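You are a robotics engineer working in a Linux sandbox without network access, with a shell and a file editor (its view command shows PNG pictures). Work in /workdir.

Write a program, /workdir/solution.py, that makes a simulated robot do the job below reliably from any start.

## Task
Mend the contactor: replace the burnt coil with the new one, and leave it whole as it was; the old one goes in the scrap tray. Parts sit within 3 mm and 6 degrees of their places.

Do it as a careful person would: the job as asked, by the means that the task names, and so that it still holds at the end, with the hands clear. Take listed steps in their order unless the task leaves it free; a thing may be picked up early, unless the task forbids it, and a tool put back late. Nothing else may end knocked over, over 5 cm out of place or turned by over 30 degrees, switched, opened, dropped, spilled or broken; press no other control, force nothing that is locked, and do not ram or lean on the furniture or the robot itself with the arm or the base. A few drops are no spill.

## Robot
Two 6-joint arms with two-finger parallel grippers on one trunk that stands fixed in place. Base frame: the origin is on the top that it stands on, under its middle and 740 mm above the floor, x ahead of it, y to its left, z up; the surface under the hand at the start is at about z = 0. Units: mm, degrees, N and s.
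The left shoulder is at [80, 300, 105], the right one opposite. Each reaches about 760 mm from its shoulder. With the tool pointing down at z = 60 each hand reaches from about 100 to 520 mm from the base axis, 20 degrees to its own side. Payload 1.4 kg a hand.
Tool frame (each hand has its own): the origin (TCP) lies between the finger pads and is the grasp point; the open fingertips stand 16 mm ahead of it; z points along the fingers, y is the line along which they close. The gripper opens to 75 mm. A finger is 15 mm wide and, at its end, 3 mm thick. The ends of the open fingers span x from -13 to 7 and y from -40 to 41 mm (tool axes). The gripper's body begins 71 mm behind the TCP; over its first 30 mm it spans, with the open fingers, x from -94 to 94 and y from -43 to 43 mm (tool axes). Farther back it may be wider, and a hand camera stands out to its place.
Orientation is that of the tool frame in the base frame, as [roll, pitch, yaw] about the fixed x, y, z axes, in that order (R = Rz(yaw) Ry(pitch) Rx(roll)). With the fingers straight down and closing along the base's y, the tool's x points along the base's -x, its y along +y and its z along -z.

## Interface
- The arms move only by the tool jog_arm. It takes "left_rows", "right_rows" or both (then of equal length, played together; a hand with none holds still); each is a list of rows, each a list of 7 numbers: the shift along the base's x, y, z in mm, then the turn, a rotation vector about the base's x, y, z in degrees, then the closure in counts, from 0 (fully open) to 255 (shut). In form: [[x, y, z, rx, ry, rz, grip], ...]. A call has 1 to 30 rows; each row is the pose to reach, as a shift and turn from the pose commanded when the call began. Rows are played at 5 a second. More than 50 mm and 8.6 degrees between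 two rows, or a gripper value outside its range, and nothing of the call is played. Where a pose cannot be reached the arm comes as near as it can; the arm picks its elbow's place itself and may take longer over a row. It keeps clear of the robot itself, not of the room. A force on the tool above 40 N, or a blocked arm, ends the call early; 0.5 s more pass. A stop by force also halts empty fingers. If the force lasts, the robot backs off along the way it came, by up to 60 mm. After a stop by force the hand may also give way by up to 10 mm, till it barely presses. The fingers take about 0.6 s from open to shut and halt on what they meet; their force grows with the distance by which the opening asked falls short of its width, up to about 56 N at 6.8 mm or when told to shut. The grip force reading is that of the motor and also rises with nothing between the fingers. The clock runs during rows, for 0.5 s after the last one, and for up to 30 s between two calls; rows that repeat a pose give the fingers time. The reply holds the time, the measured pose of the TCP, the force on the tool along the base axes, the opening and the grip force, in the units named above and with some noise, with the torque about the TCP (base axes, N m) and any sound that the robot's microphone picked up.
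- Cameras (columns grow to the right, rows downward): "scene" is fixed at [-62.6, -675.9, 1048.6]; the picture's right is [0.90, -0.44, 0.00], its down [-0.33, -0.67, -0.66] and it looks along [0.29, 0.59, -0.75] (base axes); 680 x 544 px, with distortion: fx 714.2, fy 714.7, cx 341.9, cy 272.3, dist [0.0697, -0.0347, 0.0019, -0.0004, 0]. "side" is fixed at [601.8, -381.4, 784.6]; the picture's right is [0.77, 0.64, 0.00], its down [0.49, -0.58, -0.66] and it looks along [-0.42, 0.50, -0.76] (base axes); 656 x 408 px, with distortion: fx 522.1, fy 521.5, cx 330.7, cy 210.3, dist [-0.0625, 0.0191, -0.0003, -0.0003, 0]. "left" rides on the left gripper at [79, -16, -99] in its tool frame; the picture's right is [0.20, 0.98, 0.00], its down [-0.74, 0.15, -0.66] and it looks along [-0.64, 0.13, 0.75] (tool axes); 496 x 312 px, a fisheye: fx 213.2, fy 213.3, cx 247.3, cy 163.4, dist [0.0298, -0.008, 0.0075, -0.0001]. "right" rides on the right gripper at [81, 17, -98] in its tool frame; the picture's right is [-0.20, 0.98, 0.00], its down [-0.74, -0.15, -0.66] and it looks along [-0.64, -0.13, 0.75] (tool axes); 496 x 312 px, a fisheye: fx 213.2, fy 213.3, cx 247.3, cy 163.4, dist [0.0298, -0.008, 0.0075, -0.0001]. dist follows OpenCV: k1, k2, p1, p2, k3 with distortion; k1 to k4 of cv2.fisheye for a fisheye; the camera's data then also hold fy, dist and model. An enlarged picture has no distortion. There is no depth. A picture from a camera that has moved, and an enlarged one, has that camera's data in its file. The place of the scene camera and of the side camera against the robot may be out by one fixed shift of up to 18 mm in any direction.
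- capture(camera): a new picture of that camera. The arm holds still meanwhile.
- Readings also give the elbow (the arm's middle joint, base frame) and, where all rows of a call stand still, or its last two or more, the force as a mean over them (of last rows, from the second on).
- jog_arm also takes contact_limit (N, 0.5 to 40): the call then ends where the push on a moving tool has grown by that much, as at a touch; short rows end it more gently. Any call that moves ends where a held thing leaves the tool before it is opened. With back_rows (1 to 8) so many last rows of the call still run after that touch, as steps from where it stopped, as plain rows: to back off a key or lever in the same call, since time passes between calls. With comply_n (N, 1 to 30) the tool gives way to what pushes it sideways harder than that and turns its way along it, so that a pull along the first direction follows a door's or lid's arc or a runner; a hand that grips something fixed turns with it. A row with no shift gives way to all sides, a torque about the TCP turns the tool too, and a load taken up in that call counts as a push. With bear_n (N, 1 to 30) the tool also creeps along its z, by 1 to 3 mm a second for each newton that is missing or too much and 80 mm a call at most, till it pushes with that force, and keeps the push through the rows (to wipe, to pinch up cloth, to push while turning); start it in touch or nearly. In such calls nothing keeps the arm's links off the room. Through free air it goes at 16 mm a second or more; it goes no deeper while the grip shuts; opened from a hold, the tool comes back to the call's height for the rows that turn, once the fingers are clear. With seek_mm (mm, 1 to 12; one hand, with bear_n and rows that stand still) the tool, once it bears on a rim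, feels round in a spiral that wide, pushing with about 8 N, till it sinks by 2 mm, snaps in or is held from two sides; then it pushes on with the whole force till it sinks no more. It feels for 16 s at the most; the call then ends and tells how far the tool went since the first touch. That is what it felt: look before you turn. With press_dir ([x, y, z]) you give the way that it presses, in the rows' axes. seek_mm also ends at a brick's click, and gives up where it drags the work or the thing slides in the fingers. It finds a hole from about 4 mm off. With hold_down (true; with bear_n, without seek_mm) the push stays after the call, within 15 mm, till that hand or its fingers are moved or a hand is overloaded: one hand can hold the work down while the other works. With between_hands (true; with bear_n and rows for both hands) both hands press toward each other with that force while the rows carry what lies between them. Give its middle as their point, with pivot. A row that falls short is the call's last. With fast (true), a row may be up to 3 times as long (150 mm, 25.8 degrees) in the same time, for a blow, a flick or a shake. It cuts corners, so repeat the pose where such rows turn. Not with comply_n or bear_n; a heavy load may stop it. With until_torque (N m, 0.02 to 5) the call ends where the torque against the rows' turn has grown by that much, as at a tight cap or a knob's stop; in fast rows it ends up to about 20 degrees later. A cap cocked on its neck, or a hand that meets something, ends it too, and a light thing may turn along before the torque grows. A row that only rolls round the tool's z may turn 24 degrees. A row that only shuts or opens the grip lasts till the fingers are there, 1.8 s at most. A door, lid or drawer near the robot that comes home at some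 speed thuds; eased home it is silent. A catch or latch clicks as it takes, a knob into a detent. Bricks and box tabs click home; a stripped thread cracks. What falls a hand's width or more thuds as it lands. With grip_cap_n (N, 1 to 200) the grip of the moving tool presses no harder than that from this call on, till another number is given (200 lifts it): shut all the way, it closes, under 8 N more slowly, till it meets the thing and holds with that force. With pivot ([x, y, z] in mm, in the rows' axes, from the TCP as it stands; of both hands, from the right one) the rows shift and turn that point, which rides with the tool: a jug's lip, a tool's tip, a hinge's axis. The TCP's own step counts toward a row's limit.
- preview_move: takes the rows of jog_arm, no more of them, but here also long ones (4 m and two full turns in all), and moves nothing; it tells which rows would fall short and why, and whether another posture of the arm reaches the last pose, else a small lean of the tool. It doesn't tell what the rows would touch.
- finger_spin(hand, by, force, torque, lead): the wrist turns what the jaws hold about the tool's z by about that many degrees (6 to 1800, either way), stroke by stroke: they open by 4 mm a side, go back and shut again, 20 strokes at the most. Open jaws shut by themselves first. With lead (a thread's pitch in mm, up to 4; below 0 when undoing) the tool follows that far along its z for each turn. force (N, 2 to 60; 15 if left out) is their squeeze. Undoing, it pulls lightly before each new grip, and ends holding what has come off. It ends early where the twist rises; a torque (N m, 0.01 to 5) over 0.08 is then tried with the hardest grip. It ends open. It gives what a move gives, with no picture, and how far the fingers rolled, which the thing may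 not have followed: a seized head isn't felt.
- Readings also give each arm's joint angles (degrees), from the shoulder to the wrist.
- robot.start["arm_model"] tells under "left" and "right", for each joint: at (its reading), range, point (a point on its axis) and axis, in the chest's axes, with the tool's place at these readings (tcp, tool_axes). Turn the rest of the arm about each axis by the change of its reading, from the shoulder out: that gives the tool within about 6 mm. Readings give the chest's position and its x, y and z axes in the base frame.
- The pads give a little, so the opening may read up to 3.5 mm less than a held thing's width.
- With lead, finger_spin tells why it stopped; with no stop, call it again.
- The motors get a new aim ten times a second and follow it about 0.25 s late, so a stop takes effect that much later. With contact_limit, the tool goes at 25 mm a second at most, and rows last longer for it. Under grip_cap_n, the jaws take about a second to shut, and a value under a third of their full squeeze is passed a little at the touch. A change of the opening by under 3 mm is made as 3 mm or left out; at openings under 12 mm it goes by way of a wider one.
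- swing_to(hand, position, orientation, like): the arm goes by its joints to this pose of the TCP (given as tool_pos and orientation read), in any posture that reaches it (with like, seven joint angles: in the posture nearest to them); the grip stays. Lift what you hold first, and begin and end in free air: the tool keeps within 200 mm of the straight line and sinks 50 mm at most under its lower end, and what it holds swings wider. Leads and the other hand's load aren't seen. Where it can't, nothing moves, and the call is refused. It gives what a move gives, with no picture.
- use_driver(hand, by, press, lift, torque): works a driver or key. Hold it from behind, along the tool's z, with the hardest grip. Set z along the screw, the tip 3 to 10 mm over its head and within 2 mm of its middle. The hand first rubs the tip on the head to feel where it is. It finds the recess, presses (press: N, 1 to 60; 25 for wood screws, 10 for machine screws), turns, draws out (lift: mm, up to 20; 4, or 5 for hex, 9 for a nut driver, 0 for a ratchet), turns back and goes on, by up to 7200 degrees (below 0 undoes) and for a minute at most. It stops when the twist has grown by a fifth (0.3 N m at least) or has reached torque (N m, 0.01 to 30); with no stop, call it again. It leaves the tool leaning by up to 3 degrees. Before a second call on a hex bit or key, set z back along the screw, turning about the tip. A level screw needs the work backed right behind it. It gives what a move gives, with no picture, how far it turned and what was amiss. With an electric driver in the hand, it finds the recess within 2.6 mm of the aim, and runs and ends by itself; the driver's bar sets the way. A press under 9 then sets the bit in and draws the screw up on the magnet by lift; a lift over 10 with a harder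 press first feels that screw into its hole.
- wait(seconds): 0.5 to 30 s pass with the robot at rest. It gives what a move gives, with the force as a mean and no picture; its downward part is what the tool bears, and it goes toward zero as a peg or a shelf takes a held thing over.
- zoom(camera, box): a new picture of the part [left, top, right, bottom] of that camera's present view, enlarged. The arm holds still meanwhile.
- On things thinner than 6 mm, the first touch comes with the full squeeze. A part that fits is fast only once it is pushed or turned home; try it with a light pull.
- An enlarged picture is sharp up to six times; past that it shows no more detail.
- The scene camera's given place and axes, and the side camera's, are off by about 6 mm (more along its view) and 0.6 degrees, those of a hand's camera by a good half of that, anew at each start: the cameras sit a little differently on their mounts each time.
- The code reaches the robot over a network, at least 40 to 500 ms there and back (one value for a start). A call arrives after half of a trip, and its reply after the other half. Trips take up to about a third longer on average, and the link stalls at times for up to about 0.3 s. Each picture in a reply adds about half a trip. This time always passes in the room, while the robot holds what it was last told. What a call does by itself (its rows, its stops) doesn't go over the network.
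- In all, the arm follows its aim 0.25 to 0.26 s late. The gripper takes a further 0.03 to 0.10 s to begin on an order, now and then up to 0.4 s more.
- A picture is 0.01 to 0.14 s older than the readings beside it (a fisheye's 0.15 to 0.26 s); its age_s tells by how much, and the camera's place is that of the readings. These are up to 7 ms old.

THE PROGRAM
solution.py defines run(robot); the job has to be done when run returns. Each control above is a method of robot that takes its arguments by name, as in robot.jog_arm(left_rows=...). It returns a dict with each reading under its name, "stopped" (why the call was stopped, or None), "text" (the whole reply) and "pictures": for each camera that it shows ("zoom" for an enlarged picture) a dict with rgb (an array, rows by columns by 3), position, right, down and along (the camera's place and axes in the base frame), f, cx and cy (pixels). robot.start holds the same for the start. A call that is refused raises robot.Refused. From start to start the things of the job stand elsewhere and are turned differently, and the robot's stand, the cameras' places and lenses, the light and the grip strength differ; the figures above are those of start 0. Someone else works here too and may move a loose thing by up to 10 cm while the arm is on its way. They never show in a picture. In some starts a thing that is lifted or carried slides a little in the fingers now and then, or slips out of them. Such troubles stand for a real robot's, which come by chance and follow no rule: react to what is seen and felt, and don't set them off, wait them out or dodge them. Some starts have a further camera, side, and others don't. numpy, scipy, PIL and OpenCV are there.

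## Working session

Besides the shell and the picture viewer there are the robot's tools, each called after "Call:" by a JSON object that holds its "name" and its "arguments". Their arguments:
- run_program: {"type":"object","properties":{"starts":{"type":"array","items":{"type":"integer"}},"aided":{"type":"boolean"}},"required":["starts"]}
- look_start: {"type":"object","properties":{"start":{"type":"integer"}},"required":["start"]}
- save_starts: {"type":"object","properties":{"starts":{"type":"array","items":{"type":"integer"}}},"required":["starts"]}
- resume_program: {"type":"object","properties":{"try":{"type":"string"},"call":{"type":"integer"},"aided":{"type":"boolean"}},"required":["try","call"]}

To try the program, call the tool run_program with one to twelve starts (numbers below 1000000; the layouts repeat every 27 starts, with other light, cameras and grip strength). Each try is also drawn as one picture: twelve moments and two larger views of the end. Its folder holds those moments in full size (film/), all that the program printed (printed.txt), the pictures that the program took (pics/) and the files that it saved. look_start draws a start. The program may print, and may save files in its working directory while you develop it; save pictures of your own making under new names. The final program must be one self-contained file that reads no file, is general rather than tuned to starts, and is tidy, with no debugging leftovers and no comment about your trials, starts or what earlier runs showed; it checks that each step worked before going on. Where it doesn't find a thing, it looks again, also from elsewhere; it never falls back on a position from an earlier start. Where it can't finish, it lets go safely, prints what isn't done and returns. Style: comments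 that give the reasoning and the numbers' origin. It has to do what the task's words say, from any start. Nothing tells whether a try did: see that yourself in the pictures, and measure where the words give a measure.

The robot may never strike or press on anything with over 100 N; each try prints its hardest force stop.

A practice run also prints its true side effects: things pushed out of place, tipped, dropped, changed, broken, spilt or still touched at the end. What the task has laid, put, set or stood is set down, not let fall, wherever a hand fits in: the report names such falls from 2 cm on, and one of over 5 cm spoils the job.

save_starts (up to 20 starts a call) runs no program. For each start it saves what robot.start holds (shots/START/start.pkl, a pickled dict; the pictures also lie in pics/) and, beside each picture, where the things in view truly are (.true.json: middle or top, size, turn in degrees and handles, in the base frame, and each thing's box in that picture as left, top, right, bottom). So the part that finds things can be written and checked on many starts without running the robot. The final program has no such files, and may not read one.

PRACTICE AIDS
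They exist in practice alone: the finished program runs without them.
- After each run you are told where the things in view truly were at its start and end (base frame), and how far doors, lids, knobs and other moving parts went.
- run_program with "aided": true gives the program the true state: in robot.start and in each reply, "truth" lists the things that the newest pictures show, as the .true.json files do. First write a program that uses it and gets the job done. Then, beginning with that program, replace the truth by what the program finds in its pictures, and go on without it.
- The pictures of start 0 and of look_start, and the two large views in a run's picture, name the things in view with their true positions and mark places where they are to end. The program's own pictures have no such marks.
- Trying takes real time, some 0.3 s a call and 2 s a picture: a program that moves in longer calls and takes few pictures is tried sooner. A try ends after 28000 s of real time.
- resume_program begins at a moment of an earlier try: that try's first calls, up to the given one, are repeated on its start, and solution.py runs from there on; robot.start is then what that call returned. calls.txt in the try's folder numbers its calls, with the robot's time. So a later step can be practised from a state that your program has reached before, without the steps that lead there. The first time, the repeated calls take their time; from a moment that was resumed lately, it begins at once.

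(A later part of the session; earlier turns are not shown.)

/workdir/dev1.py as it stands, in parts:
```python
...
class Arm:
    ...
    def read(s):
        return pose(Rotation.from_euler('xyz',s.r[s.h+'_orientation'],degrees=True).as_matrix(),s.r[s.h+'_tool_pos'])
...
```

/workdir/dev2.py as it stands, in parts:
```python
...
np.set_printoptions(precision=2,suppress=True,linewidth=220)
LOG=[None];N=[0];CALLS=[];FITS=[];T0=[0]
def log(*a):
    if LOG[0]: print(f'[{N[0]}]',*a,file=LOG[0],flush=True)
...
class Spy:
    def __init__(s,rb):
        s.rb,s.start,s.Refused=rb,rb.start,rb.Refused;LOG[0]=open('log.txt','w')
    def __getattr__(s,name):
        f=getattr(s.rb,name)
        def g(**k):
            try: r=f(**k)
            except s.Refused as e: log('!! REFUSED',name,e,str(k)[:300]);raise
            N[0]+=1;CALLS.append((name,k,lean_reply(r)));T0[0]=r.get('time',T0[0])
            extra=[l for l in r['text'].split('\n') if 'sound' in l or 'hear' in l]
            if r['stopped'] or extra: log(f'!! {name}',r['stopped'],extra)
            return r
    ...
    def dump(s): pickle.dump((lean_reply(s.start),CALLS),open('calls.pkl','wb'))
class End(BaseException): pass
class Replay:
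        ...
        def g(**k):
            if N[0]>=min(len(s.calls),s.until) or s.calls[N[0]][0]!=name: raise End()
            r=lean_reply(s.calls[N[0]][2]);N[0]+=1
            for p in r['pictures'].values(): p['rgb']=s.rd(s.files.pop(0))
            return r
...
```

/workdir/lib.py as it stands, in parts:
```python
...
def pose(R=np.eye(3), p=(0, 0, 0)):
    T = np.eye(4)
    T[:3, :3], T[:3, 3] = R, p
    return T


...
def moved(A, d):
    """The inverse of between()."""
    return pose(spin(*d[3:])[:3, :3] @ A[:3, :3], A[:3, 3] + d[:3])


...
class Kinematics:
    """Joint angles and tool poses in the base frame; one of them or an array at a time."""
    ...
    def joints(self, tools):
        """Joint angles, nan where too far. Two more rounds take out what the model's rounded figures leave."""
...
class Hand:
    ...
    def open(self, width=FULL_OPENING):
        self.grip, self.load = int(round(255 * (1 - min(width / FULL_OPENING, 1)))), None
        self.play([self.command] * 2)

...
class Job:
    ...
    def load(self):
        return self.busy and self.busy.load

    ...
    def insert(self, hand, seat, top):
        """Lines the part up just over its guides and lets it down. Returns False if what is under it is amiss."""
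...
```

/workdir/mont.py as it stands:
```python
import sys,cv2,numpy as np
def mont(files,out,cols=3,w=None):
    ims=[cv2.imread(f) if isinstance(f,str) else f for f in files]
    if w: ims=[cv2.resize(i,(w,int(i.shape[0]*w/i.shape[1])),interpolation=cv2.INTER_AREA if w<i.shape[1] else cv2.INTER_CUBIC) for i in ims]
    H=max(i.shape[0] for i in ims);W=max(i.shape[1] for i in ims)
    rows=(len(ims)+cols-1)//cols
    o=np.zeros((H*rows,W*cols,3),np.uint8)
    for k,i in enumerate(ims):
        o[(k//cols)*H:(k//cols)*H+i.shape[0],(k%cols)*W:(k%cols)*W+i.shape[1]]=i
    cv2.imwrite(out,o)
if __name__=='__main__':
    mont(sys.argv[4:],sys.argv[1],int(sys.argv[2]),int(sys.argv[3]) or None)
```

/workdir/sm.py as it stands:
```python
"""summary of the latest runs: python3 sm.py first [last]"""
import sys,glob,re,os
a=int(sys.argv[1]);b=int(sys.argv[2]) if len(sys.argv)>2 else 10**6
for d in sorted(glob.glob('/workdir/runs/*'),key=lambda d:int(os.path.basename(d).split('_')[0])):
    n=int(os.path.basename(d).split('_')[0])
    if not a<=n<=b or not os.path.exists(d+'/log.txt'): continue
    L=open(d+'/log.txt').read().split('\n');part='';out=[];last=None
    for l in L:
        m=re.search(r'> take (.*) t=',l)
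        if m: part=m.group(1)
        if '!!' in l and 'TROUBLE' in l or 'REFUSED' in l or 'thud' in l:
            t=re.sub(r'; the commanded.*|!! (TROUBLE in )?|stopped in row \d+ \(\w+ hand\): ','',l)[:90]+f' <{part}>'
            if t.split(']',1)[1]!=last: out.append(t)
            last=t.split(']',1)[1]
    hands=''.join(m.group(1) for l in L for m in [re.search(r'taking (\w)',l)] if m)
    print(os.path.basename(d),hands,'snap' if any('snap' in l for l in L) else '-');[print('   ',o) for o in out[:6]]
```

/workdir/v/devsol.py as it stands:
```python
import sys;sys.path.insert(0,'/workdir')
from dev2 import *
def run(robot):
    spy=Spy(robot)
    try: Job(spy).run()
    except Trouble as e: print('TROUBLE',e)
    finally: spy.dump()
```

View /workdir/runs/022_start0/film.png

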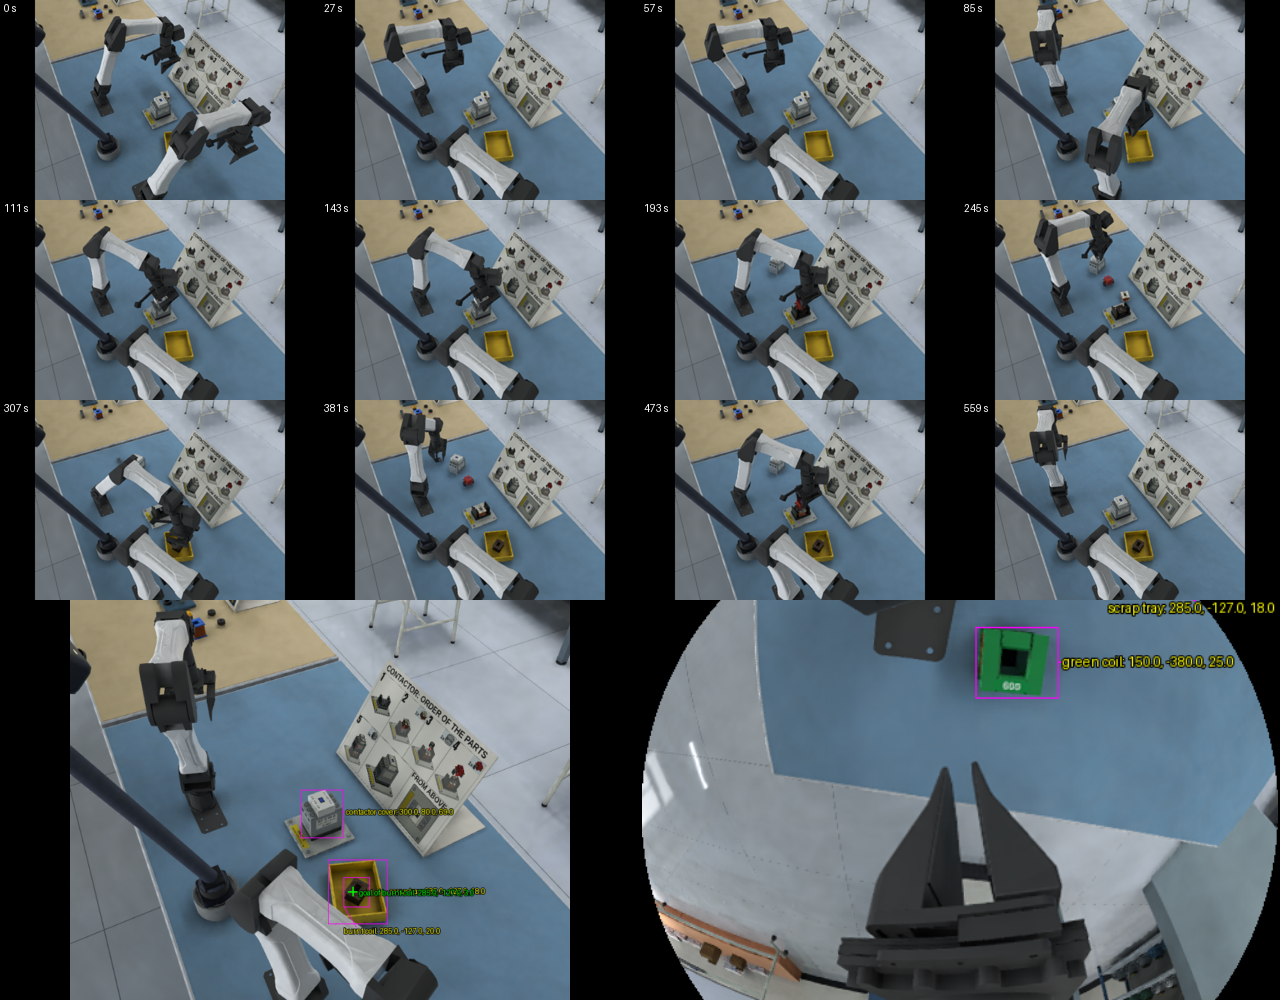

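Call:
{"name": "run_program", "arguments": {"starts": [1,2,3,4,5,6]}}

```text
start 1: the program did not end by itself; ended at 28920 s after 18060 calls; force stops 0; side effects: repair coil is still touched; repair spring is still touched; picture: runs/023_start1/film.png
truly, at the start (base frame, mm): new coil middle [133.0, -31.0, 16.0], turned 52.0 degrees; contactor cover middle [250.0, -20.0, 69.0], turned -90.0 degrees; scrap tray top [269.0, -176.0, 3.0], turned -88.0 degrees; scrap tray middle [269.0, -176.0, 18.0], turned -88.0 degrees; leaflet middle [485.0, -103.0, 133.0], turned -88.0 degrees; green coil middle [100.0, -480.0, 25.0], turned 9.0 degrees
truly, at the end (base frame, mm): new coil middle [249.0, -21.0, 36.0], turned -90.0 degrees; return spring middle [244.0, -21.0, 61.0], turned -98.0 degrees; contactor cover middle [228.0, 172.0, 45.0], turned -31.0 degrees; burnt coil middle [270.0, -176.0, 20.0], turned -61.0 degrees; scrap tray top [269.0, -176.0, 3.0], turned -88.0 degrees; scrap tray middle [269.0, -176.0, 18.0], turned -88.0 degrees; leaflet middle [485.0, -103.0, 133.0], turned -88.0 degrees

start 2: the program ran to its end; ended at 727 s after 394 calls; force stops 0; side effects: none; picture: runs/023_start2/film.png
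truly, at the start (base frame, mm): new coil middle [449.0, 88.0, 16.0], turned 144.0 degrees; contactor cover middle [350.0, 80.0, 69.0], turned -90.0 degrees; scrap tray top [263.0, -184.0, 3.0], turned -90.0 degrees; scrap tray middle [263.0, -184.0, 18.0], turned -90.0 degrees; green coil middle [200.0, -380.0, 25.0], turned 9.0 degrees; leaflet middle [603.0, 7.0, 133.0], turned -90.0 degrees
truly, at the end (base frame, mm): new coil middle [350.0, 80.0, 36.0], turned 91.0 degrees; return spring middle [350.0, 80.0, 58.0], turned -92.0 degrees; contactor cover middle [350.0, 80.0, 69.0], turned -90.0 degrees; burnt coil middle [262.0, -184.0, 20.0], turned -151.0 degrees; scrap tray top [263.0, -184.0, 3.0], turned -90.0 degrees; green coil middle [200.0, -380.0, 25.0], turned 9.0 degrees; scrap tray middle [263.0, -184.0, 18.0], turned -90.0 degrees
The contactor is mended, and the burnt coil is in the scrap tray.

start 3: the program ran to its end; ended at 1357 s after 839 calls; force stops 0; side effects: repair cover is still touched; picture: runs/023_start3/film.png
truly, at the start (base frame, mm): new coil middle [272.0, 251.0, 16.0], turned 92.0 degrees; contactor cover middle [300.0, -20.0, 69.0], turned -90.0 degrees; scrap tray top [250.0, -314.0, 3.0], turned -107.0 degrees; scrap tray middle [250.0, -314.0, 18.0], turned -107.0 degrees; leaflet middle [551.0, 82.0, 133.0], turned -88.0 degrees; green coil middle [150.0, -480.0, 25.0], turned 9.0 degrees
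truly, at the end (base frame, mm): new coil middle [300.0, -20.0, 36.0], turned 90.0 degrees; return spring middle [300.0, -20.0, 58.0], turned -91.0 degrees; contact carrier middle [299.0, -20.0, 79.0], turned -91.0 degrees; contactor cover middle [126.0, 431.0, 149.0], turned -21.0 degrees; burnt coil middle [247.0, -312.0, 20.0], turned -90.0 degrees; scrap tray top [250.0, -314.0, 3.0], turned -108.0 degrees; green coil middle [150.0, -480.0, 25.0], turned 9.0 degrees; scrap tray middle [250.0, -314.0, 18.0], turned -108.0 degrees
Could not clear the hands away: the cover finds no support
Could not clear the hands away: the cover finds no support
Giving up (the cover finds no support). Not done: cover into its seat.

start 4: the program ran to its end; ended at 508 s after 262 calls; force stops 0; side effects: none; picture: runs/023_start4/film.png
truly, at the start (base frame, mm): new coil middle [250.0, 79.0, 16.0], turned -160.0 degrees; contactor cover middle [300.0, -70.0, 69.0], turned -90.0 degrees; scrap tray top [468.0, -320.0, 3.0], turned -100.0 degrees; scrap tray middle [468.0, -320.0, 18.0], turned -100.0 degrees; leaflet middle [504.0, 12.0, 133.0], turned -99.0 degrees; green coil middle [150.0, -530.0, 25.0], turned 9.0 degrees
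truly, at the end (base frame, mm): new coil middle [301.0, -70.0, 36.0], turned 90.0 degrees; return spring middle [301.0, -69.0, 58.0], turned -93.0 degrees; contact carrier middle [365.0, -210.0, 25.0], turned -82.0 degrees; contactor cover middle [359.0, -510.0, 45.0], turned -123.0 degrees; burnt coil middle [471.0, -321.0, 20.0], turned -93.0 degrees; scrap tray top [468.0, -320.0, 3.0], turned -100.0 degrees; green coil middle [150.0, -530.0, 25.0], turned 9.0 degrees; scrap tray middle [468.0, -320.0, 18.0], turned -100.0 degrees
Giving up (no hand can get at the carrier). Not done: carrier into its seat, cover into its seat.

start 5: the program ran to its end; ended at 2805 s after 1134 calls; force stops 0; side effects: none; picture: runs/023_start5/film.png
truly, at the start (base frame, mm): new coil middle [454.0, -113.0, 16.0], turned 166.0 degrees; contactor cover middle [350.0, 30.0, 69.0], turned -90.0 degrees; scrap tray top [273.0, -230.0, 3.0], turned -124.0 degrees; scrap tray middle [273.0, -230.0, 18.0], turned -124.0 degrees; green coil middle [200.0, -430.0, 25.0], turned 9.0 degrees; leaflet middle [620.0, 111.0, 133.0], turned -92.0 degrees
truly, at the end (base frame, mm): new coil middle [454.0, -113.0, 16.0], turned 166.0 degrees; return spring middle [174.0, -66.0, 10.0], turned -121.0 degrees; contact carrier middle [374.0, 398.0, 25.0], turned -61.0 degrees; contactor cover middle [369.0, 234.0, 45.0], turned -91.0 degrees; burnt coil middle [350.0, 31.0, 36.0], turned -90.0 degrees; scrap tray top [273.0, -230.0, 3.0], turned -124.0 degrees; green coil middle [200.0, -430.0, 25.0], turned 9.0 degrees; scrap tray middle [273.0, -230.0, 18.0], turned -124.0 degrees
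Giving up (the burnt coil was not found). Not done: burnt coil into the scrap tray, new coil into its seat, spring into its seat, carrier into its seat, cover into its seat.

start 6: the program ran to its end; ended at 177 s after 74 calls; force stops 0; side effects: none; picture: runs/023_start6/film.png
truly, at the start (base frame, mm): new coil middle [397.0, 81.0, 16.0], turned 137.0 degrees; contactor cover middle [350.0, -20.0, 69.0], turned -90.0 degrees; scrap tray top [464.0, -309.0, 3.0], turned -48.0 degrees; scrap tray middle [464.0, -309.0, 18.0], turned -48.0 degrees; green coil middle [200.0, -480.0, 25.0], turned 9.0 degrees; leaflet middle [622.0, 51.0, 133.0], turned -89.0 degrees
truly, at the end (base frame, mm): new coil middle [397.0, 81.0, 16.0], turned 137.0 degrees; return spring middle [350.0, -20.0, 58.0], turned -90.0 degrees; contact carrier middle [350.0, -20.0, 79.0], turned -90.0 degrees; contactor cover middle [261.0, 189.0, 45.0], turned -27.0 degrees; burnt coil middle [350.0, -20.0, 36.0], turned -90.0 degrees; scrap tray top [464.0, -309.0, 3.0], turned -48.0 degrees; leaflet middle [622.0, 51.0, 133.0], turned -89.0 degrees
  r = _umath_linalg.det(a, signature=signature)
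Could not clear the hands away: SVD did not converge
Giving up (SVD did not converge). Not done: burnt coil into the scrap tray, new coil into its seat, spring into its seat, carrier into its seat, cover into its seat.
```

```bash
cd /workdir && python3 sm.py 23; du -sh runs/023_*; grep -vE '    (fit|gap)' runs/023_start1/log.txt | awk -F'[][]' '$2>180 && $2<290' | cut -c1-150 | tail -48
```

```text
023_start1 rrrrrr -
    [299] straight: out of reach <spring seat>
    [301] leaving: there is no place for the spring <spring seat>
023_start2 llllllllll snap
    [211] take: the fingers met something beside the new coil <new coil seat>
023_start3 lrrrrllrrllllllllll snap
    [389] steer: the hand does not settle <cover seat>
    [398] steer: the cover is not seen in the fingers <cover seat>
    [403] put: the cover is not seen in the fingers <cover seat>
    [498] press: the cover has not snapped on <cover seat>
    [616] steer: the work is not seen <cover seat>
    [672] press: the cover has not snapped on <cover seat>
023_start6 r -
023_start5 llll -
    [135] steer: the work is not seen <burnt coil tray>
    [284] find: the burnt coil was not found <burnt coil tray>
023_start4 rrrrrr -
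    [101] put: the held thing left the tool <carrier table>
    [252] taking: no hand can get at the carrier <carrier seat>
46M	runs/023_start1
49M	runs/023_start2
84M	runs/023_start3
33M	runs/023_start4
158M	runs/023_start5
15M	runs/023_start6
[228]   nudge [ 0  0  0 -1  1  1] z 101.6 short [ 1.4  0.6  1.   0.6 -0.7  0.1] F [ 0.3  0.6 -0.4]
[229] > steer right new coil    t=466.1
[231]   straight r to [255.5 -18.   75.1] short [-0.2  0.1 -0.5  0.1 -0.1 -0.1] F [ 0.3  0.5 -0.7] w 45.5
[231]   nudge [ 1  1  1 -1  1  1] z 75.1 short [-0.2  0.1 -0.5  0.1 -0.1 -0.1] F [ 0.3  0.5 -0.7]
[233]   nudge [0 1 0 0 0 1] z 71.4 short [ 1.5 -0.  -0.8  0.5 -0.6 -0.2] F [ 0.4 -0.1 -0.2]
[234]   nudge [ 0  1  0 -1  1  0] z 68.2 short [-0.2 -0.8 -2.4  0.5 -0.3 -0.2] F [-0.1 -0.6 -1.1]
[235]   nudge [0 1 0 0 0 0] z 66.6 short [ 0.6 -1.4 -3.5  0.5 -0.4 -0.3] F [ 0.1 -0.7 -0.7]
[236]   nudge [0 1 0 0 1 1] z 66.1 short [ 1.3 -0.8  0.5  1.3 -0.8  0.1] F [ 0.4  0.9 -1.7]
[237]   straight r to [255.5 -17.9  52.6] short [ 1.6 -0.4  2.5  0.4 -0.3 -0.1] F [-0.1 -0.2 -1.8] w 45.5
[237]   nudge [-1 -1  1 -1 -1 -1] z 52.6 short [ 1.6 -0.4  2.5  0.4 -0.3 -0.1] F [-0.1 -0.2 -1.8]
[238]   nudge [ 0  1  0 -1  1  0] z 46.1 short [ 1.  -0.2 -0.8  0.8 -0.4 -0.2] F [0.6 0.9 0.8]
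[239]   nudge [ 0  1  0 -1  1  0] z 42.9 short [ 0.8 -0.2 -4.   0.9 -0.5 -0.1] F [-0.5 -0.9  0.4]
[240]   nudge [ 0  1  0 -1  1  0] z 42.9 short [ 0.9 -0.4 -4.1  1.  -0.5 -0.1] F [-0.1 -1.9 -0.6]
[245]   straight r to [256.1 -17.5  81.8] short [-0.3 -0.1  2.   0.2 -0.1  0. ] F [ 0.3  0.9 -0.7] w 65.5
[246]   in seat new coil True [ 0.9 -0.  -0.2 -0.3 -0.2 -0.1]
[246] > take spring seat t=488.5
[246]   taking right q=[61. 39. 74. 52. 90.  0.] grasp=[ -5.  -3.  22.   4. -15.  30.] w=30 (35, 15, 50)
[246]   route right n=53 top=95
[250]   straight r to [284.3  97.1  56.6] short [ 0.5 -0.  -2.5 -0.1  0.2 -0.1] F [-1.2 -2.2 -1.3] w 50.5
[251]   straight r to [284.3  97.1  23.6] short [ 0.  -1.3 -3.  -0.4  0.  -0.2] F [-2.8 -4.2 -0.4] w 50.5
[251] > steer right spring    t=500.0
[253]   nudge [0 1 0 0 1 0] z 21.3 short [ 0.2 -0.8 -5.6 -0.3 -0.3 -0.1] F [-2.3 -3.6 -0.7]
[255]   nudge [0 1 0 0 1 0] z 21.2 short [ 1.9 -2.1 -5.  -0.3 -0.3 -0.3] F [-2.1 -5.6  0.3]
[257]   nudge [0 1 0 0 1 0] z 21.2 short [ 0.3 -1.5 -5.1 -0.1 -0.3 -0.2] F [-0.8 -1.5  2.7]
[259]   nudge [0 1 0 0 1 0] z 21.2 short [ 0.  -1.3 -5.4  0.  -0.1 -0.1] F [-0.2 -1.5  2.1]
[261]   nudge [0 1 0 0 1 0] z 21.2 short [-1.5  1.5  1.9  1.5  0.4  0.2] F [ 0.3 -1.   1.1]
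[263]   nudge [ 0 -1  0  0 -1  0] z 21.4 short [-1.3  1.2  2.   1.5  0.1  0.2] F [1.5 3.3 1.4]
[265]   nudge [ 0 -1  0  0 -1  0] z 21.4 short [-1.   1.2  2.2  1.5  0.   0.1] F [ 1.  -1.   0.9]
[267]   nudge [ 0 -1  0  0 -1  0] z 21.3 short [-0.5  0.7  2.   1.4 -0.   0.2] F [-0.8 -0.3  0.1]
[269]   nudge [ 0 -1  0  0  0  1] z 21.4 short [-0.2 -0.2  2.   1.3 -0.2  0.8] F [1.  2.2 0.1]
[271]   shut w 29.0
[272]   straight r to [283.6  97.4  26.3] short [ 0.1  1.3  3.3  0.3 -0.2  0.1] F [-2.4 -4.4 -1.2] w 29.0
[273]   straight r to [283.6  97.4  34.3] short [-0.5  0.4  3.1  0.3 -0.2  0.1] F [-2.6 -4.9 -1.5] w 29.0
[274]   in seat new coil True [ 0.9 -0.  -0.2 -0.3 -0.2 -0.1]
[274] > put right seat t=522.2
[274]   leaving seat [261. -19.  48.   0.   0.   0.] q=[ 55.  13. 102.  54.  96.  26.] hold=[ -5.1  -2.   19.6   3.6 -13.3  26.7]
[274]   route right n=31 top=112
[275] > insert right   t=528.2
[275] > steer right spring    t=528.2
[276] > steer right spring    t=528.2
[278]   straight r to [255.8 -20.4  72.9] short [ 1.6 -1.7  2.9  0.6 -0.6 -0.2] F [1.9 3.1 0.9] w 29.0
[278]   nudge [-1  1  1 -1 -1 -1] z 72.9 short [ 1.6 -1.7  2.9  0.6 -0.6 -0.2] F [1.9 3.1 0.9]
[280]   nudge [ 0 -1  0  0  1 -1] z 72.5 short [-0.6  0.1  0.1  1.   0.6 -0. ] F [-0.2 -1.1 -0.5]
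[282]   nudge [ 0  0  0  0 -1 -1] z 72.8 short [-0.8 -1.  -0.2  0.2  0.4 -0.4] F [-1.2 -1.6 -1.3]
[284]   nudge [ 0  0  0  1  0 -1] z 72.9 short [ 0.2  0.   0.5  0.7  0.4 -0.1] F [1.4 1.6 0.2]
[286]   nudge [ 0  1  0 -1  0 -1] z 68.7 short [-0.7 -0.9 -1.2  1.2  0.  -0.1] F [0.7 1.1 1. ]
[287]   nudge [0 1 0 0 0 1] z 65.9 short [-1.1 -0.6 -3.9  1.4 -0.1  0.2] F [ 0.4 -0.7  1.4]
[288]   nudge [ 0  1  0  0 -1  0] z 65.7 short [-0.4 -1.2 -3.9  1.4 -0.1 -0.1] F [-1.5 -2.1 -0.3]
```

```bash
cd /workdir && grep -vE '    (fit|gap)' runs/023_start1/log.txt | awk -F'[][]' '$2>=288 && $2<330' | cut -c1-150 | head -44; tail -3 runs/023_start1/log.txt | cut -c1-150; grep -n "while " src/*.py
```

```text
[288]   nudge [ 0  1  0  0 -1  0] z 65.7 short [-0.4 -1.2 -3.9  1.4 -0.1 -0.1] F [-1.5 -2.1 -0.3]
[290] > steer right spring    t=542.4
[292]   nudge [ 0 -1  0  1  0  0] z 73.2 short [ 0.7  0.7 -0.5  1.1  0.2 -0.1] F [-0.3 -1.1  0.3]
[294]   straight r to [255.2 -17.7  86.1] short [-0.9 -0.3  1.7 -0.1 -0.2 -0.2] F [ 0.4  0.7 -0.2] w 29.0
[294]   nudge [-1  1 -1  1 -1 -1] z 86.1 short [-0.9 -0.3  1.7 -0.1 -0.2 -0.2] F [ 0.4  0.7 -0.2]
[296]   nudge [0 0 0 1 0 0] z 87.2 short [ 1.5  0.6  2.7  0.5  2.3 -0. ] F [ 0.2 -0.6 -1.4]
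[298]   nudge [ 0 -1  0 -1  0 -1] z 93.0 short [ 2.2  0.1  5.2  0.8  1.6 -0.6] F [-0.3 -1.5 -0.7]
[299] !! TROUBLE in straight: out of reach
[299] > recover  t=554.3
[301]   straight r to [256.4 -17.1  92.6] short [ 0.   1.   0.4  0.2 -0.1  0.1] F [ 0.2 -0.6 -0.7] w 29.0
[301]   in seat new coil True [ 0.9 -0.  -0.2 -0.3 -0.2 -0.1]
[301] > put right seat t=557.0
[301] !! TROUBLE in leaving: there is no place for the spring
[301] > recover  t=557.0
[302]   in seat new coil True [ 0.9 -0.  -0.2 -0.3 -0.2 -0.1]
[302] > put right table t=568.7
[302] !! TROUBLE in leaving: there is no place for the spring
[302] > recover  t=568.7
[303]   in seat new coil True [ 0.9 -0.  -0.2 -0.3 -0.2 -0.1]
[303] > put right table t=569.7
[303] !! TROUBLE in leaving: there is no place for the spring
[303] > recover  t=569.7
[304]   in seat new coil True [ 0.9 -0.  -0.2 -0.3 -0.2 -0.1]
[304] > put right table t=570.7
[304] !! TROUBLE in leaving: there is no place for the spring
[304] > recover  t=570.7
[305] > unload  t=571.7
[306]   nudge [0 1 0 0 0 0] z 136.1 short [11.3 24.9 47.8  0.4 -0.3 -0. ] F [ 0.7 -0.4  0.2]
[307]   nudge [ 0  1  0 -1  0  0] z 132.2 short [10.3 22.8 48.7  0.5 -0.3 -0.1] F [-0.5 -0.2 -0.2]
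[308]   nudge [ 0  1  0  1  0 -1] z 127.5 short [10.3 24.8 49.   1.3 -0.9 -0.3] F [-1.4 -1.1 -0.6]
[309]   nudge [ 0 -1  1 -1  0  1] z 122.6 short [11.4 25.3 48.6  0.   0.1  0.6] F [0.3 0.2 0.8]
[310]   nudge [ 0  1  0 -1  0  0] z 117.9 short [10.  24.  45.1 -0.2  0.3  0. ] F [0.4 0.5 0.9]
[311]   nudge [0 1 0 1 0 1] z 116.7 short [ 9.8 24.1 44.3 -0.1  0.4  0.4] F [-0.7  1.3  2.9]
[312]   nudge [ 0  1  0  0 -1 -1] z 116.4 short [10.1 24.8 44.4  0.  -0.  -0.5] F [-0.1 -0.6 -0.3]
[313]   nudge [ 0  1  0  0 -1  0] z 115.9 short [10.3 24.2 44.2 -0.1  0.1 -0.1] F [0.6 0.7 2. ]
[314]   nudge [0 1 0 0 0 1] z 115.6 short [10.1 24.3 43.9 -0.1  0.1  0.2] F [1.8 3.3 2.7]
[315]   nudge [0 1 0 0 0 1] z 115.6 short [10.4 24.2 44.1  0.1  0.   0.1] F [0.5 1.4 2.6]
[316]   nudge [0 1 0 0 0 0] z 115.5 short [10.8 24.2 43.8  0.2 -0.1  0. ] F [-0.2 -1.4  1.6]
[317]   nudge [0 1 0 0 0 0] z 115.7 short [11.3 24.1 43.5  0.4 -0.3 -0.1] F [ 0.6  0.3 -0.5]
[318]   nudge [ 0  1  0  0  0 -1] z 116.1 short [10.3 24.4 44.4  0.2 -0.2 -0.3] F [1.7 3.2 4.1]
[319]   nudge [0 1 0 0 0 1] z 115.6 short [10.4 24.6 44.   0.3 -0.3  0.1] F [1.3 1.  3.2]
[320]   nudge [0 1 0 0 0 1] z 115.5 short [10.5 24.6 44.   0.4 -0.2  0.2] F [-0.9 -0.4  1.6]
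[321]   nudge [0 1 0 0 0 1] z 115.5 short [10.5 24.4 43.8  0.7 -0.4  0.2] F [1.2 1.3 1. ]
[322]   nudge [0 1 0 0 0 1] z 115.7 short [10.2 24.9 43.9  0.8 -0.5  0.3] F [0.1 0.1 1. ]
[18057]   nudge [ 0  1 -1  1  1  0] z 112.6 short [12.5 25.9 44.3 -2.7 -1.3  0.6] F [0.6 2.2 6.2]
[18058]   nudge [ 1  1  0 -1  1  1] z 112.1 short [14.2 25.1 43.9 -2.5  0.7  0.6] F [1.9 3.1 6.7]
[18059]   nudge [ 0  1  0 -1  1 -1] z 112.1 short [13.8 25.6 43.8 -3.3  1.1  0.7] F [0.3 1.7 7.7]
src/g_planner.py:94:        # Close by, but not crowded, and not where the camera hangs while a hand is in the contactor.
src/g_planner.py:248:            while way[-1] != 1:
src/h_job.py:26:        self.way_up = None  # while that hand is down among things: the height from which it came
src/h_job.py:275:        while hand.tool[2, 3] < start[2, 3] + 3.5:
src/h_job.py:322:        while held_back < 2:
src/h_job.py:413:        while steps and self.is_in(*steps[0]) and (steps[0][0] is not bench.cover or self.fast):
```

```bash
cd /workdir && tail -12 runs/023_start6/log.txt | cut -c1-170; echo; grep -vE '    (gap)' runs/023_start4/log.txt | awk -F'[][]' '$2>=248' | cut -c1-150 | head -12;  grep -E 'taking|leaving' runs/023_start4/log.txt | cut -c1-170
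```

```text
[70]   nudge [0 1 0 0 1 0] z 56.4 short [ 1.2 -1.9 -4.  -0.   0.4 -0.1] F [2.4 7.4 5. ]
[73]   straight r to [257.2 191.6 120.4] short [ 0.2 -1.1 -4.1 -0.5  0.3 -0. ] F [ 0.6  1.4 -0.5] w 74.7
[74] > recover  t=176.9
[74] > recover  t=176.9
[74] > recover  t=176.9
[74] > recover  t=176.9
[74] > recover  t=176.9
[74] > recover  t=176.9
[74] > recover  t=176.9
[74] > recover  t=176.9
[74] > recover  t=176.9
[74] > unload  t=176.9

[248]     fit SPRING q=0.84 n=494 f=422 d=[ 0.7 -0.  -0.3 -0.  -0.5  0.1]
[248]     fit BASE q=0.97 n=1219 f=422 d=[ 0.6 -0.1 -0.   0.1 -0.  -0.1]
[251]   straight r to [304.6 -57.9  97.2] short [-2.  -1.5 -2.3 -0.4  0.3  0.1] F [0.  0.8 0.2] w 48.6
[252]     fit BASE q=0.95 n=1216 f=475 d=[ 0.1 -0.4 -0.4 -0.1  0.1 -0. ]
[252]     fit SPRING q=0.96 n=519 f=475 d=[-1.   0.9  0.4  1.3 -0.4  0.7]
[252]   in seat new coil True [ 0.4 -0.4  0.5  0.1 -0.1  0.1]
[252]   in seat spring True [ 0.7  1.   0.2 -0.4 -0.5  0. ]
[252] > take carrier seat t=486.4
[252] !! TROUBLE in taking: no hand can get at the carrier
[252] > recover  t=486.4
[253]   in seat new coil True [ 0.4 -0.4  0.5  0.1 -0.1  0.1]
[253]   in seat spring True [ 0.7  1.   0.2 -0.4 -0.5  0. ]
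[50]   taking right q=[ 45.   8. 105.  54. 101.  39.] grasp=[ -6.   0.  59.   0. -20.   0.] w=56 (60, 95, 75)
[71]   leaving table [ 382. -500.    0.    0.    0.  -30.] q=[-35.  14. 104.  45.  89.  -6.] hold=[ -4.8   0.2  58.5  -1.1 -18.9   0. ]
[84]   taking right q=[38. 22. 86. 73. 88. 34.] grasp=[-4.  0. 37.  0. -0.  0.] w=40 (45, 30, 60)
[100]   leaving table [ 310. -284.    0.    0.    0.    0.] q=[  1.   6. 120.  56.  88.   0.] hold=[-5.2  0.1 36.1 -0.8  0.2 -0.6]
[106]   taking right q=[ 42.  10. 106.  51.  90.   8.] grasp=[ -5.  -3.  22.   4. -15.  30.] w=30 (30, 25, 50)
[118]   leaving table [334. 100.   0.   0.   0.   0.] q=[53. 46. 63. 59. 93. 21.] hold=[ -4.7  -2.6  23.2   4.2 -13.9  30.4]
[131]   taking right q=[ 44.  10. 112.  45. 101.  39.] grasp=[ -6.   0.  24.   0. -20.   0.] w=46 (35, 55, 66)
[145]   leaving tray [ 488. -301.    3.    0.    0.    0.] q=[-3. 25. 97. 39. 88. -3.] hold=[ -4.7   0.2  22.5  -0.4 -20.1  -1.1]
[157]   taking right q=[ 60.  31.  87.  50.  72. -51.] grasp=[ -6.   0.  24.   0. -20.   0.] w=46 (35, 15, 66)
[170]   leaving seat [306. -57.  20.   0.   0.   3.] q=[ 44.  10. 112.  44. 101.  38.] hold=[ -5.1  -0.   24.1   0.3 -19.8   0.1]
[198]   taking right q=[53. 45. 64. 58. 94. 21.] grasp=[ -5.  -3.  22.   4. -15.  30.] w=30 (30, 15, 50)
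[210]   leaving seat [306. -57.  48.   0.   0.   3.] q=[ 42.  11. 104.  52.  92.  10.] hold=[ -3.8  -1.8  24.4   3.1 -14.7  28.3]
[252] !! TROUBLE in taking: no hand can get at the carrier
[253] !! TROUBLE in taking: no hand can get at the carrier
[254] !! TROUBLE in taking: no hand can get at the carrier
[255] !! TROUBLE in taking: no hand can get at the carrier
[256] !! TROUBLE in taking: no hand can get at the carrier
[257] !! TROUBLE in taking: no hand can get at the carrier
[258] !! TROUBLE in taking: no hand can get at the carrier
[259] !! TROUBLE in taking: no hand can get at the carrier
[260] !! TROUBLE in taking: no hand can get at the carrier
```

```bash
cd /workdir && mkdir -p v/src23 && cp src/*.py v/src23/ && cp lib.py v/lib23.py && python3 - <<'E'
s=open('dev2.py').read()
s=s.replace("""        def g(**k):
            try: r=f(**k)
""","""        def g(**k):
            if N[0]>LIMIT[0] or time.time()-s.t0>LIMIT[1]: raise End()
            try: r=f(**k)
""").replace("LOG[0]=open('log.txt','w')","LOG[0]=open('log.txt','w');s.t0=time.time()").replace("LOG=[None];","LIMIT=[900,1200];LOG=[None];")
open('dev2.py','w').write(s)
open('v/devsol.py','w').write('''import sys;sys.path.insert(0,'/workdir')
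from dev2 import *
def run(robot):
    spy=Spy(robot)
    try: Job(spy).run()
    except End: print('CUT by the dev watchdog')
    finally: spy.dump();log('real',time.time()-spy.t0,'cpu',time.process_time())
''')
E
cp v/devsol.py solution.py; cat > ja.py <<'E'
import sys,pickle,numpy as np,os
from lib import *
np.set_printoptions(precision=2,suppress=True,linewidth=220)
def moves(d):
    start,calls=pickle.load(open(d+'/calls.pkl','rb'));out=[]
    def rd(r,n): return pose(Rotation.from_euler('xyz',r[n+'_orientation'],degrees=True).as_matrix(),r[n+'_tool_pos'])
    K={n:Kinematics(start,n) for n in('left','right')};cmd={n:rd(start,n) for n in K};last=dict(cmd)
    for i,(name,k,r) in enumerate(calls):
        if name!='jog_arm': continue
        n='left' if 'left_rows' in k else 'right';rows=k[n+'_rows']
        P=np.array([moved(cmd[n],np.array(x[:6])) for x in rows]);stop=r['stopped'] or 'out of reach' in r['text']
        out.append(dict(i=i+1,n=n,c0=K[n].joints(cmd[n]),C=K[n].joints(P),q0=K[n].joints(last[n]),q=K[n].joints(rd(r,n)),stop=stop,w=r[n+'_grip_width'],F=r[n+'_contact_force'],t=r['time'],p=r[n+'_tool_pos'],K=K[n]))
        cmd[n]=rd(r,n) if stop else P[-1];last[n]=rd(r,n)
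    return out
if __name__=='__main__':
  for d in sys.argv[1:]:
    if not os.path.exists(d+'/calls.pkl'): print(d,'none');continue
    M=moves(d)
    for n in('left','right'):
        L=[[[],[]] for _ in range(6)]
        for m in M:
            if m['n']!=n or m['stop'] or len(m['C'])<4 or np.abs(m['C'][-2]-m['C'][-3]).max()>0.01: continue
            s=m['C'][-2]-m['C'][-1]
            for j in range(6):
                if abs(s[j])>0.05 and abs(m['q'][j]-m['q0'][j])>0.5: L[j][int(s[j]>0)].append(m['C'][-2][j]-m['q'][j])
        print(d[-6:],n[0],' | '.join(' '.join(f'{np.median(x):5.2f}±{1.48*np.median(np.abs(x-np.median(x))):.2f}' if len(x)>2 else '    -     ' for x in l) for l in L))
E
python3 ja.py runs/022_start0 runs/023_start* runs/021_start1
```

```text
start0 l -0.33±0.05  0.36±0.10 | -0.83±0.24  0.51±0.20 | -0.68±0.39  0.39±0.23 | -0.46±0.27  0.46±0.23 | -0.61±0.19  0.60±0.11 | -0.37±0.12  0.49±0.22
start0 r -0.23±0.04  0.36±0.10 | -0.46±0.17  0.37±0.15 | -0.44±0.23  0.28±0.04 |     -       0.67±0.10 |     -       0.27±0.11 | -0.47±0.10  0.29±0.10
runs/023_start1 none
start2 l -0.36±0.12  0.44±0.08 | -0.75±0.49  0.44±0.30 | -0.53±0.24  0.44±0.25 | -0.61±0.26  0.31±0.18 | -0.54±0.18  0.66±0.16 | -0.40±0.09  0.40±0.08
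start2 r -0.36±0.11  0.63±0.26 | -0.30±0.07  0.35±0.13 | -0.62±0.15  0.39±0.19 | -0.29±0.03  0.33±0.14 | -0.31±0.29  0.33±0.27 | -0.45±0.26  0.45±0.17
start3 l -0.38±0.07  0.45±0.15 | -0.90±0.36  0.36±0.22 | -0.79±0.25  0.39±0.30 | -0.50±0.26  0.28±0.26 | -0.39±0.09  0.46±0.25 | -0.40±0.19  0.45±0.19
start3 r -0.56±0.12  0.44±0.09 | -0.68±0.25  0.48±0.28 | -0.53±0.21  0.38±0.14 | -0.42±0.19  0.44±0.19 | -0.42±0.18  0.38±0.13 | -0.48±0.19  0.47±0.17
start4 l -0.47±0.16  0.30±0.11 | -0.08±0.08  0.19±0.17 | -0.56±0.13 -0.20±0.18 | -0.45±0.14  0.23±0.10 |     -       0.40±0.13 |     -       0.55±0.12
start4 r -0.30±0.11  0.47±0.11 | -0.70±0.41  0.61±0.31 | -0.80±0.31  0.28±0.23 | -0.44±0.23  0.66±0.34 | -0.28±0.22  0.47±0.12 | -0.31±0.17  0.44±0.14
start5 l -0.44±0.20  0.31±0.13 | -0.33±0.18  0.38±0.17 | -0.82±0.23  0.21±0.25 | -0.09±0.21  0.51±0.15 | -0.48±0.15  0.35±0.11 | -0.40±0.20  0.34±0.16
start5 r -0.56±0.23  0.42±0.15 | -0.33±0.16  0.24±0.15 | -0.62±0.22  0.25±0.22 | -0.32±0.17  0.52±0.15 | -0.34±0.33  0.32±0.12 | -0.45±0.19  0.46±0.19
start6 l -0.46±0.13  0.46±0.00 | -0.46±0.24  0.34±0.14 | -0.86±0.26  0.22±0.32 |     -       0.65±0.06 | -0.33±0.04     -      | -0.44±0.03  0.47±0.34
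start6 r -0.26±0.07  0.42±0.24 | -0.46±0.18  0.35±0.49 | -0.58±0.25  0.41±0.19 | -0.53±0.16  0.42±0.10 | -0.38±0.18  0.59±0.11 | -0.41±0.20  0.57±0.09
start1 l     -       0.35±0.29 | -0.15±0.45     -      |     -      -0.11±0.54 |     -       0.35±0.21 |     -          -      | -0.72±0.28     -     
start1 r     -       0.25±0.07 | -0.53±0.00  0.60±0.39 | -0.75±0.80  0.57±0.12 | -0.15±0.20  0.45±0.17 |     -       0.36±0.08 | -0.70±0.09  0.53±0.20
```

```bash
cd /workdir && cat > t27.py <<'E'
from ja import *
# lag of joints 2,3,4 against posture; sense-specific linear regression on gravity proxies
for d,n in (('runs/022_start0','left'),('runs/023_start2','left'),('runs/023_start3','left'),('runs/023_start4','right')):
    M=[m for m in moves(d) if m['n']==n and not m['stop'] and len(m['C'])>=4 and np.abs(m['C'][-2]-m['C'][-3]).max()<0.01]
    print(d)
    for j in (1,2,3,4):
      o=''
      for sg in (-1,1):
        X=[];Y=[]
        for m in M:
            s=m['C'][-2]-m['C'][-1]
            if s[j]*sg>0.05 and abs(m['q'][j]-m['q0'][j])>0.3:
                r=np.hypot(m['p'][0]-80,abs(m['p'][1])-300)
                X.append((1,(r-330)/100,np.log10(abs(m['q'][j]-m['q0'][j]))));Y.append(m['C'][-2][j]-m['q'][j])
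        X,Y=np.array(X),np.array(Y);w=np.ones(len(Y))
        for _ in range(10):
            c=np.linalg.lstsq(X*w[:,None],Y*w,rcond=None)[0];e=Y-X@c;w=1/np.sqrt(1+(e/0.2)**2)
        o+=f' s{sg:2d} n={len(Y):3d} {c} res {1.48*np.median(np.abs(e)):.2f}'
      print('  j',j+1,o)
M=[m for m in moves('runs/023_start4') if m['n']=='right']
for m in M:
    if 157<=m['i']<=200: print(m['i'],len(m['C']),'ext',(m['C'][-2]-m['q0'] if len(m['C'])>1 else 0*m['q'])[1:4],'end',(m['C'][-1]-m['q0'])[1:4],'went',(m['q']-m['q0'])[1:4],'lag',(m['C'][max(-2,-len(m['C']))]-m['q'])[1:4],m['p'][2],m['F'][2])
E
python3 t27.py
```

```text
runs/022_start0
  j 2  s-1 n= 31 [-0.99 -0.21  0.03] res 0.25 s 1 n= 61 [ 0.63  0.31 -0.06] res 0.16
  j 3  s-1 n= 40 [-0.71 -0.11  0.02] res 0.39 s 1 n= 34 [0.34 0.21 0.14] res 0.20
  j 4  s-1 n= 42 [-0.44 -0.05 -0.04] res 0.22 s 1 n= 41 [0.41 0.09 0.09] res 0.19
  j 5  s-1 n= 25 [-0.67 -0.13 -0.13] res 0.16 s 1 n= 22 [0.56 0.1  0.05] res 0.14
runs/023_start2
  j 2  s-1 n= 37 [-1.07 -0.33  0.12] res 0.24 s 1 n= 53 [ 0.55  0.19 -0.1 ] res 0.14
  j 3  s-1 n= 39 [-0.62 -0.    0.13] res 0.21 s 1 n= 39 [0.45 0.08 0.05] res 0.21
  j 4  s-1 n= 50 [-0.63 -0.02 -0.  ] res 0.24 s 1 n= 37 [ 0.33 -0.03 -0.04] res 0.17
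  j 5  s-1 n= 25 [-0.49 -0.07 -0.09] res 0.16 s 1 n= 17 [0.56 0.04 0.13] res 0.16
runs/023_start3
  j 2  s-1 n= 64 [-1.2  -0.44  0.08] res 0.23 s 1 n=100 [ 0.38 -0.01 -0.01] res 0.22
  j 3  s-1 n= 72 [-0.91 -0.14  0.12] res 0.25 s 1 n= 68 [ 0.35 -0.04  0.  ] res 0.30
  j 4  s-1 n= 81 [-0.5   0.08  0.  ] res 0.25 s 1 n= 69 [ 0.23 -0.13 -0.06] res 0.21
  j 5  s-1 n= 26 [-0.37  0.02  0.  ] res 0.10 s 1 n= 34 [0.39 0.04 0.08] res 0.18
runs/023_start4
  j 2  s-1 n= 18 [-0.9  -0.36 -0.  ] res 0.16 s 1 n= 37 [ 0.67  0.12 -0.02] res 0.32
  j 3  s-1 n= 30 [-0.95 -0.18  0.24] res 0.30 s 1 n= 25 [ 0.4   0.04 -0.11] res 0.19
  j 4  s-1 n= 27 [-0.36  0.04 -0.04] res 0.24 s 1 n= 36 [0.71 0.25 0.02] res 0.19
  j 5  s-1 n= 13 [-0.23  0.05 -0.24] res 0.11 s 1 n= 17 [0.43 0.03 0.11] res 0.12
158 30 ext [ 2.07 -7.64 11.4 ] end [ 3.27 -7.99 10.52] went [ 2.45 -6.99 10.86] lag [-0.38 -0.65  0.54] 74.8 -1.1
159 7 ext [ 3.57 -1.79 -2.37] end [ 3.   -1.31 -1.9 ] went [ 2.71 -1.05 -2.1 ] lag [ 0.85 -0.74 -0.28] 61.8 1.8
160 2 ext [ 0.29 -0.26  0.2 ] end [ 0.29 -0.26  0.2 ] went [ 0.09 -0.09  0.08] lag [ 0.2  -0.18  0.12] 61.6 0.5
162 4 ext [-1.24  2.   -1.59] end [-0.61  1.49 -1.15] went [-0.21  1.72 -1.14] lag [-1.03  0.28 -0.46] 55.5 -0.6
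163 8 ext [ 1.66  5.72 -7.34] end [ 1.03  5.22 -6.89] went [ 1.03  5.21 -6.73] lag [ 0.63  0.52 -0.6 ] 26.4 0.8
165 4 ext [ 1.27 -0.61  0.26] end [ 0.63 -0.61  0.26] went [ 0.32 -0.11  0.14] lag [ 0.95 -0.49  0.12] 24.5 0.1
167 6 ext [ 0.31 -0.49  0.12] end [ 0.31 -0.49  0.12] went [-0.04  0.07 -0.08] lag [ 0.35 -0.56  0.2 ] 24.5 0.1
168 6 ext [-0.98 -1.71  1.98] end [-0.29 -1.21  1.53] went [ 0.03 -1.09  1.56] lag [-1.01 -0.62  0.42] 28.8 -0.8
169 6 ext [-1.39 -1.89  2.07] end [-0.7  -1.38  1.63] went [-0.01 -0.85  1.64] lag [-1.38 -1.04  0.43] 32.3 -1.3
171 30 ext [-19.77  10.67   6.14] end [-20.38  11.61   5.72] went [-19.77  11.77   5.84] lag [-0.   -1.1   0.31] 98.6 -1.3
172 14 ext [-3.86  4.9  -2.35] end [-3.17  4.4  -1.9 ] went [-3.01  4.78 -1.82] lag [-0.85  0.12 -0.53] 93.2 -1.7
174 5 ext [-1.05 -0.44 -0.64] end [-0.32 -0.44 -0.16] went [-0.19  0.01 -0.41] lag [-0.87 -0.44 -0.24] 94.3 -0.4
176 4 ext [-0.89 -0.33  0.1 ] end [-0.11 -0.33  0.1 ] went [-0.13 -0.01 -0.06] lag [-0.75 -0.32  0.16] 95.1 -0.4
179 10 ext [ 1.55  5.25 -6.15] end [ 0.78  4.79 -5.7 ] went [ 1.24  4.8  -5.55] lag [ 0.31  0.45 -0.59] 67.9 -1.2
181 4 ext [-0.91 -0.29  0.03] end [-0.24 -0.29  0.03] went [-0.   -0.02  0.14] lag [-0.91 -0.26 -0.11] 68.0 -1.8
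183 4 ext [-0.95 -0.36  0.07] end [-0.24 -0.36  0.07] went [-0.09  0.03  0.05] lag [-0.86 -0.39  0.02] 68.3 -0.2
185 4 ext [-0.98 -0.39  0.12] end [-0.26 -0.39  0.12] went [-0.07  0.07 -0.12] lag [-0.91 -0.46  0.24] 68.4 0.2
187 5 ext [ 1.49 -0.44 -0.6 ] end [ 0.76 -0.44 -0.1 ] went [ 0.73 -0.17 -0.27] lag [ 0.76 -0.27 -0.33] 65.4 -1.6
188 5 ext [ 1.2  -0.16  0.05] end [ 0.47 -0.16  0.05] went [ 0.72  0.08 -0.12] lag [ 0.48 -0.24  0.17] 61.2 -0.4
189 7 ext [-1.36  4.35 -5.41] end [-0.63  3.85 -4.91] went [-0.42  4.19 -4.97] lag [-0.93  0.16 -0.44] 46.0 0.2
190 5 ext [ 1.33 -0.16 -0.89] end [ 0.6  -0.16 -0.4 ] went [ 0.91 -0.14 -0.09] lag [ 0.42 -0.03 -0.81] 41.8 -1.3
191 5 ext [ 1.3  -0.16 -0.92] end [ 0.57 -0.16 -0.42] went [-0.    0.05 -0.05] lag [ 1.3  -0.21 -0.88] 41.6 0.4
192 5 ext [ 1.3  -0.16 -0.94] end [ 0.58 -0.16 -0.44] went [ 0.02 -0.02  0.02] lag [ 1.28 -0.14 -0.95] 41.6 1.2
193 1 ext [0. 0. 0.] end [-0.14 -0.16  0.05] went [-0.01 -0.01  0.01] lag [-0.13 -0.15  0.04] 41.7 -0.5
195 1 ext [0. 0. 0.] end [-0.01 -0.32  0.03] went [0. 0. 0.] lag [-0.01 -0.32  0.03] 41.7 -0.2
196 2 ext [-0.01 -0.32  0.03] end [-0.01 -0.32  0.03] went [ 0.01 -0.02  0.  ] lag [-0.02 -0.31  0.03] 41.7 -0.3
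197 11 ext [-2.68 -6.68  8.38] end [-1.96 -6.19  7.89] went [-1.84 -5.74  7.58] lag [-0.84 -0.95  0.81] 75.4 -0.7
199 15 ext [ 37.09 -48.75  11.27] end [ 36.37 -48.26  11.77] went [ 35.73 -47.2   11.1 ] lag [ 1.37 -1.55  0.17] 53.3 -1.7
200 2 ext [ 0.64 -1.06  0.67] end [ 0.64 -1.06  0.67] went [-0.03  0.03 -0.01] lag [ 0.67 -1.09  0.67] 53.4 -0.7
```

```bash
cd /workdir && awk -F'[][]' '$2>=283 && $2<300' runs/023_start1/log.txt | grep -E 'fit SPRING|gap' | cut -c1-110; ls runs/023_start1/pics/*.png | sort -V | tail -9; grep -n "zoom" runs/023_start1/calls.txt | tail -8 | cut -c1-60
```

```text
[283]     fit SPRING q=0.86 n=576 f=432 d=[ 0.  -0.  -0.1 -0.2 -0.1  0.1]
[283]     gap 1.49 0.02
[285]     fit SPRING q=0.87 n=583 f=434 d=[-0.2 -0.1  0.2 -0.4  0.2 -0.1]
[285]     gap 0.60 0.04
[290]     fit SPRING q=0.84 n=578 f=426 d=[-0.2 -0.   0.2  0.1 -0.  -0. ]
[291]     fit SPRING q=0.85 n=527 f=426 d=[ 0.7  0.2 -0.6  0.1 -0.2 -0. ]
[291]     gap 1.62 -3.17
[293]     fit SPRING q=0.68 n=265 f=442 d=[ 1.   0.4 -1.1  0.4 -0.  -0. ]
[293]     fit SPRING q=0.70 n=205 f=442 d=[  3.2   0.6   0.    3.7 -14.3  -0.6]
[293]     fit SPRING q=0.84 n=119 f=442 d=[  9.5   3.    0.8  11.  -16.6   0.3]
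[293]     gap 10.03 -8.37
[295]     fit SPRING q=0.82 n=98 f=470 d=[ 0.9 -0.2 -0.  -0.2 -2.9  0. ]
[295]     gap 4.66 -2.08
[297]     fit SPRING q=0.81 n=120 f=478 d=[-1.7 -0.6 -3.1 -1.2  1.5  0.7]
[297]     gap 4.36 -4.16
[299]     fit SPRING q=0.85 n=94 f=473 d=[ -3.2  -6.3 -10.8  -0.4   0.3  -0.7]
[299]     gap 17.63 -10.19
runs/023_start1/pics/321_zoom.png
runs/023_start1/pics/323_zoom.png
runs/023_start1/pics/325_zoom.png
runs/023_start1/pics/330_zoom.png
runs/023_start1/pics/331_zoom.png
runs/023_start1/pics/333_zoom.png
runs/023_start1/pics/336_zoom.png
runs/023_start1/pics/338_zoom.png
runs/023_start1/pics/340_zoom.png
283:283 535.0 s zoom
285:285 536.7 s zoom
290:290 542.5 s zoom
291:291 542.8 s zoom
293:293 544.7 s zoom
295:295 550.6 s zoom
297:297 552.5 s zoom
299:299 554.4 s zoom
```

```bash
cd /workdir && python3 - <<'E'
from dv import *
import cv2
ims=[cv2.imread(f'runs/023_start1/pics/{k}_zoom.png') for k in (325,330,331,333,336,340)]
mont(ims,'v/a.png',3)
E
```

```text
(no output)
```

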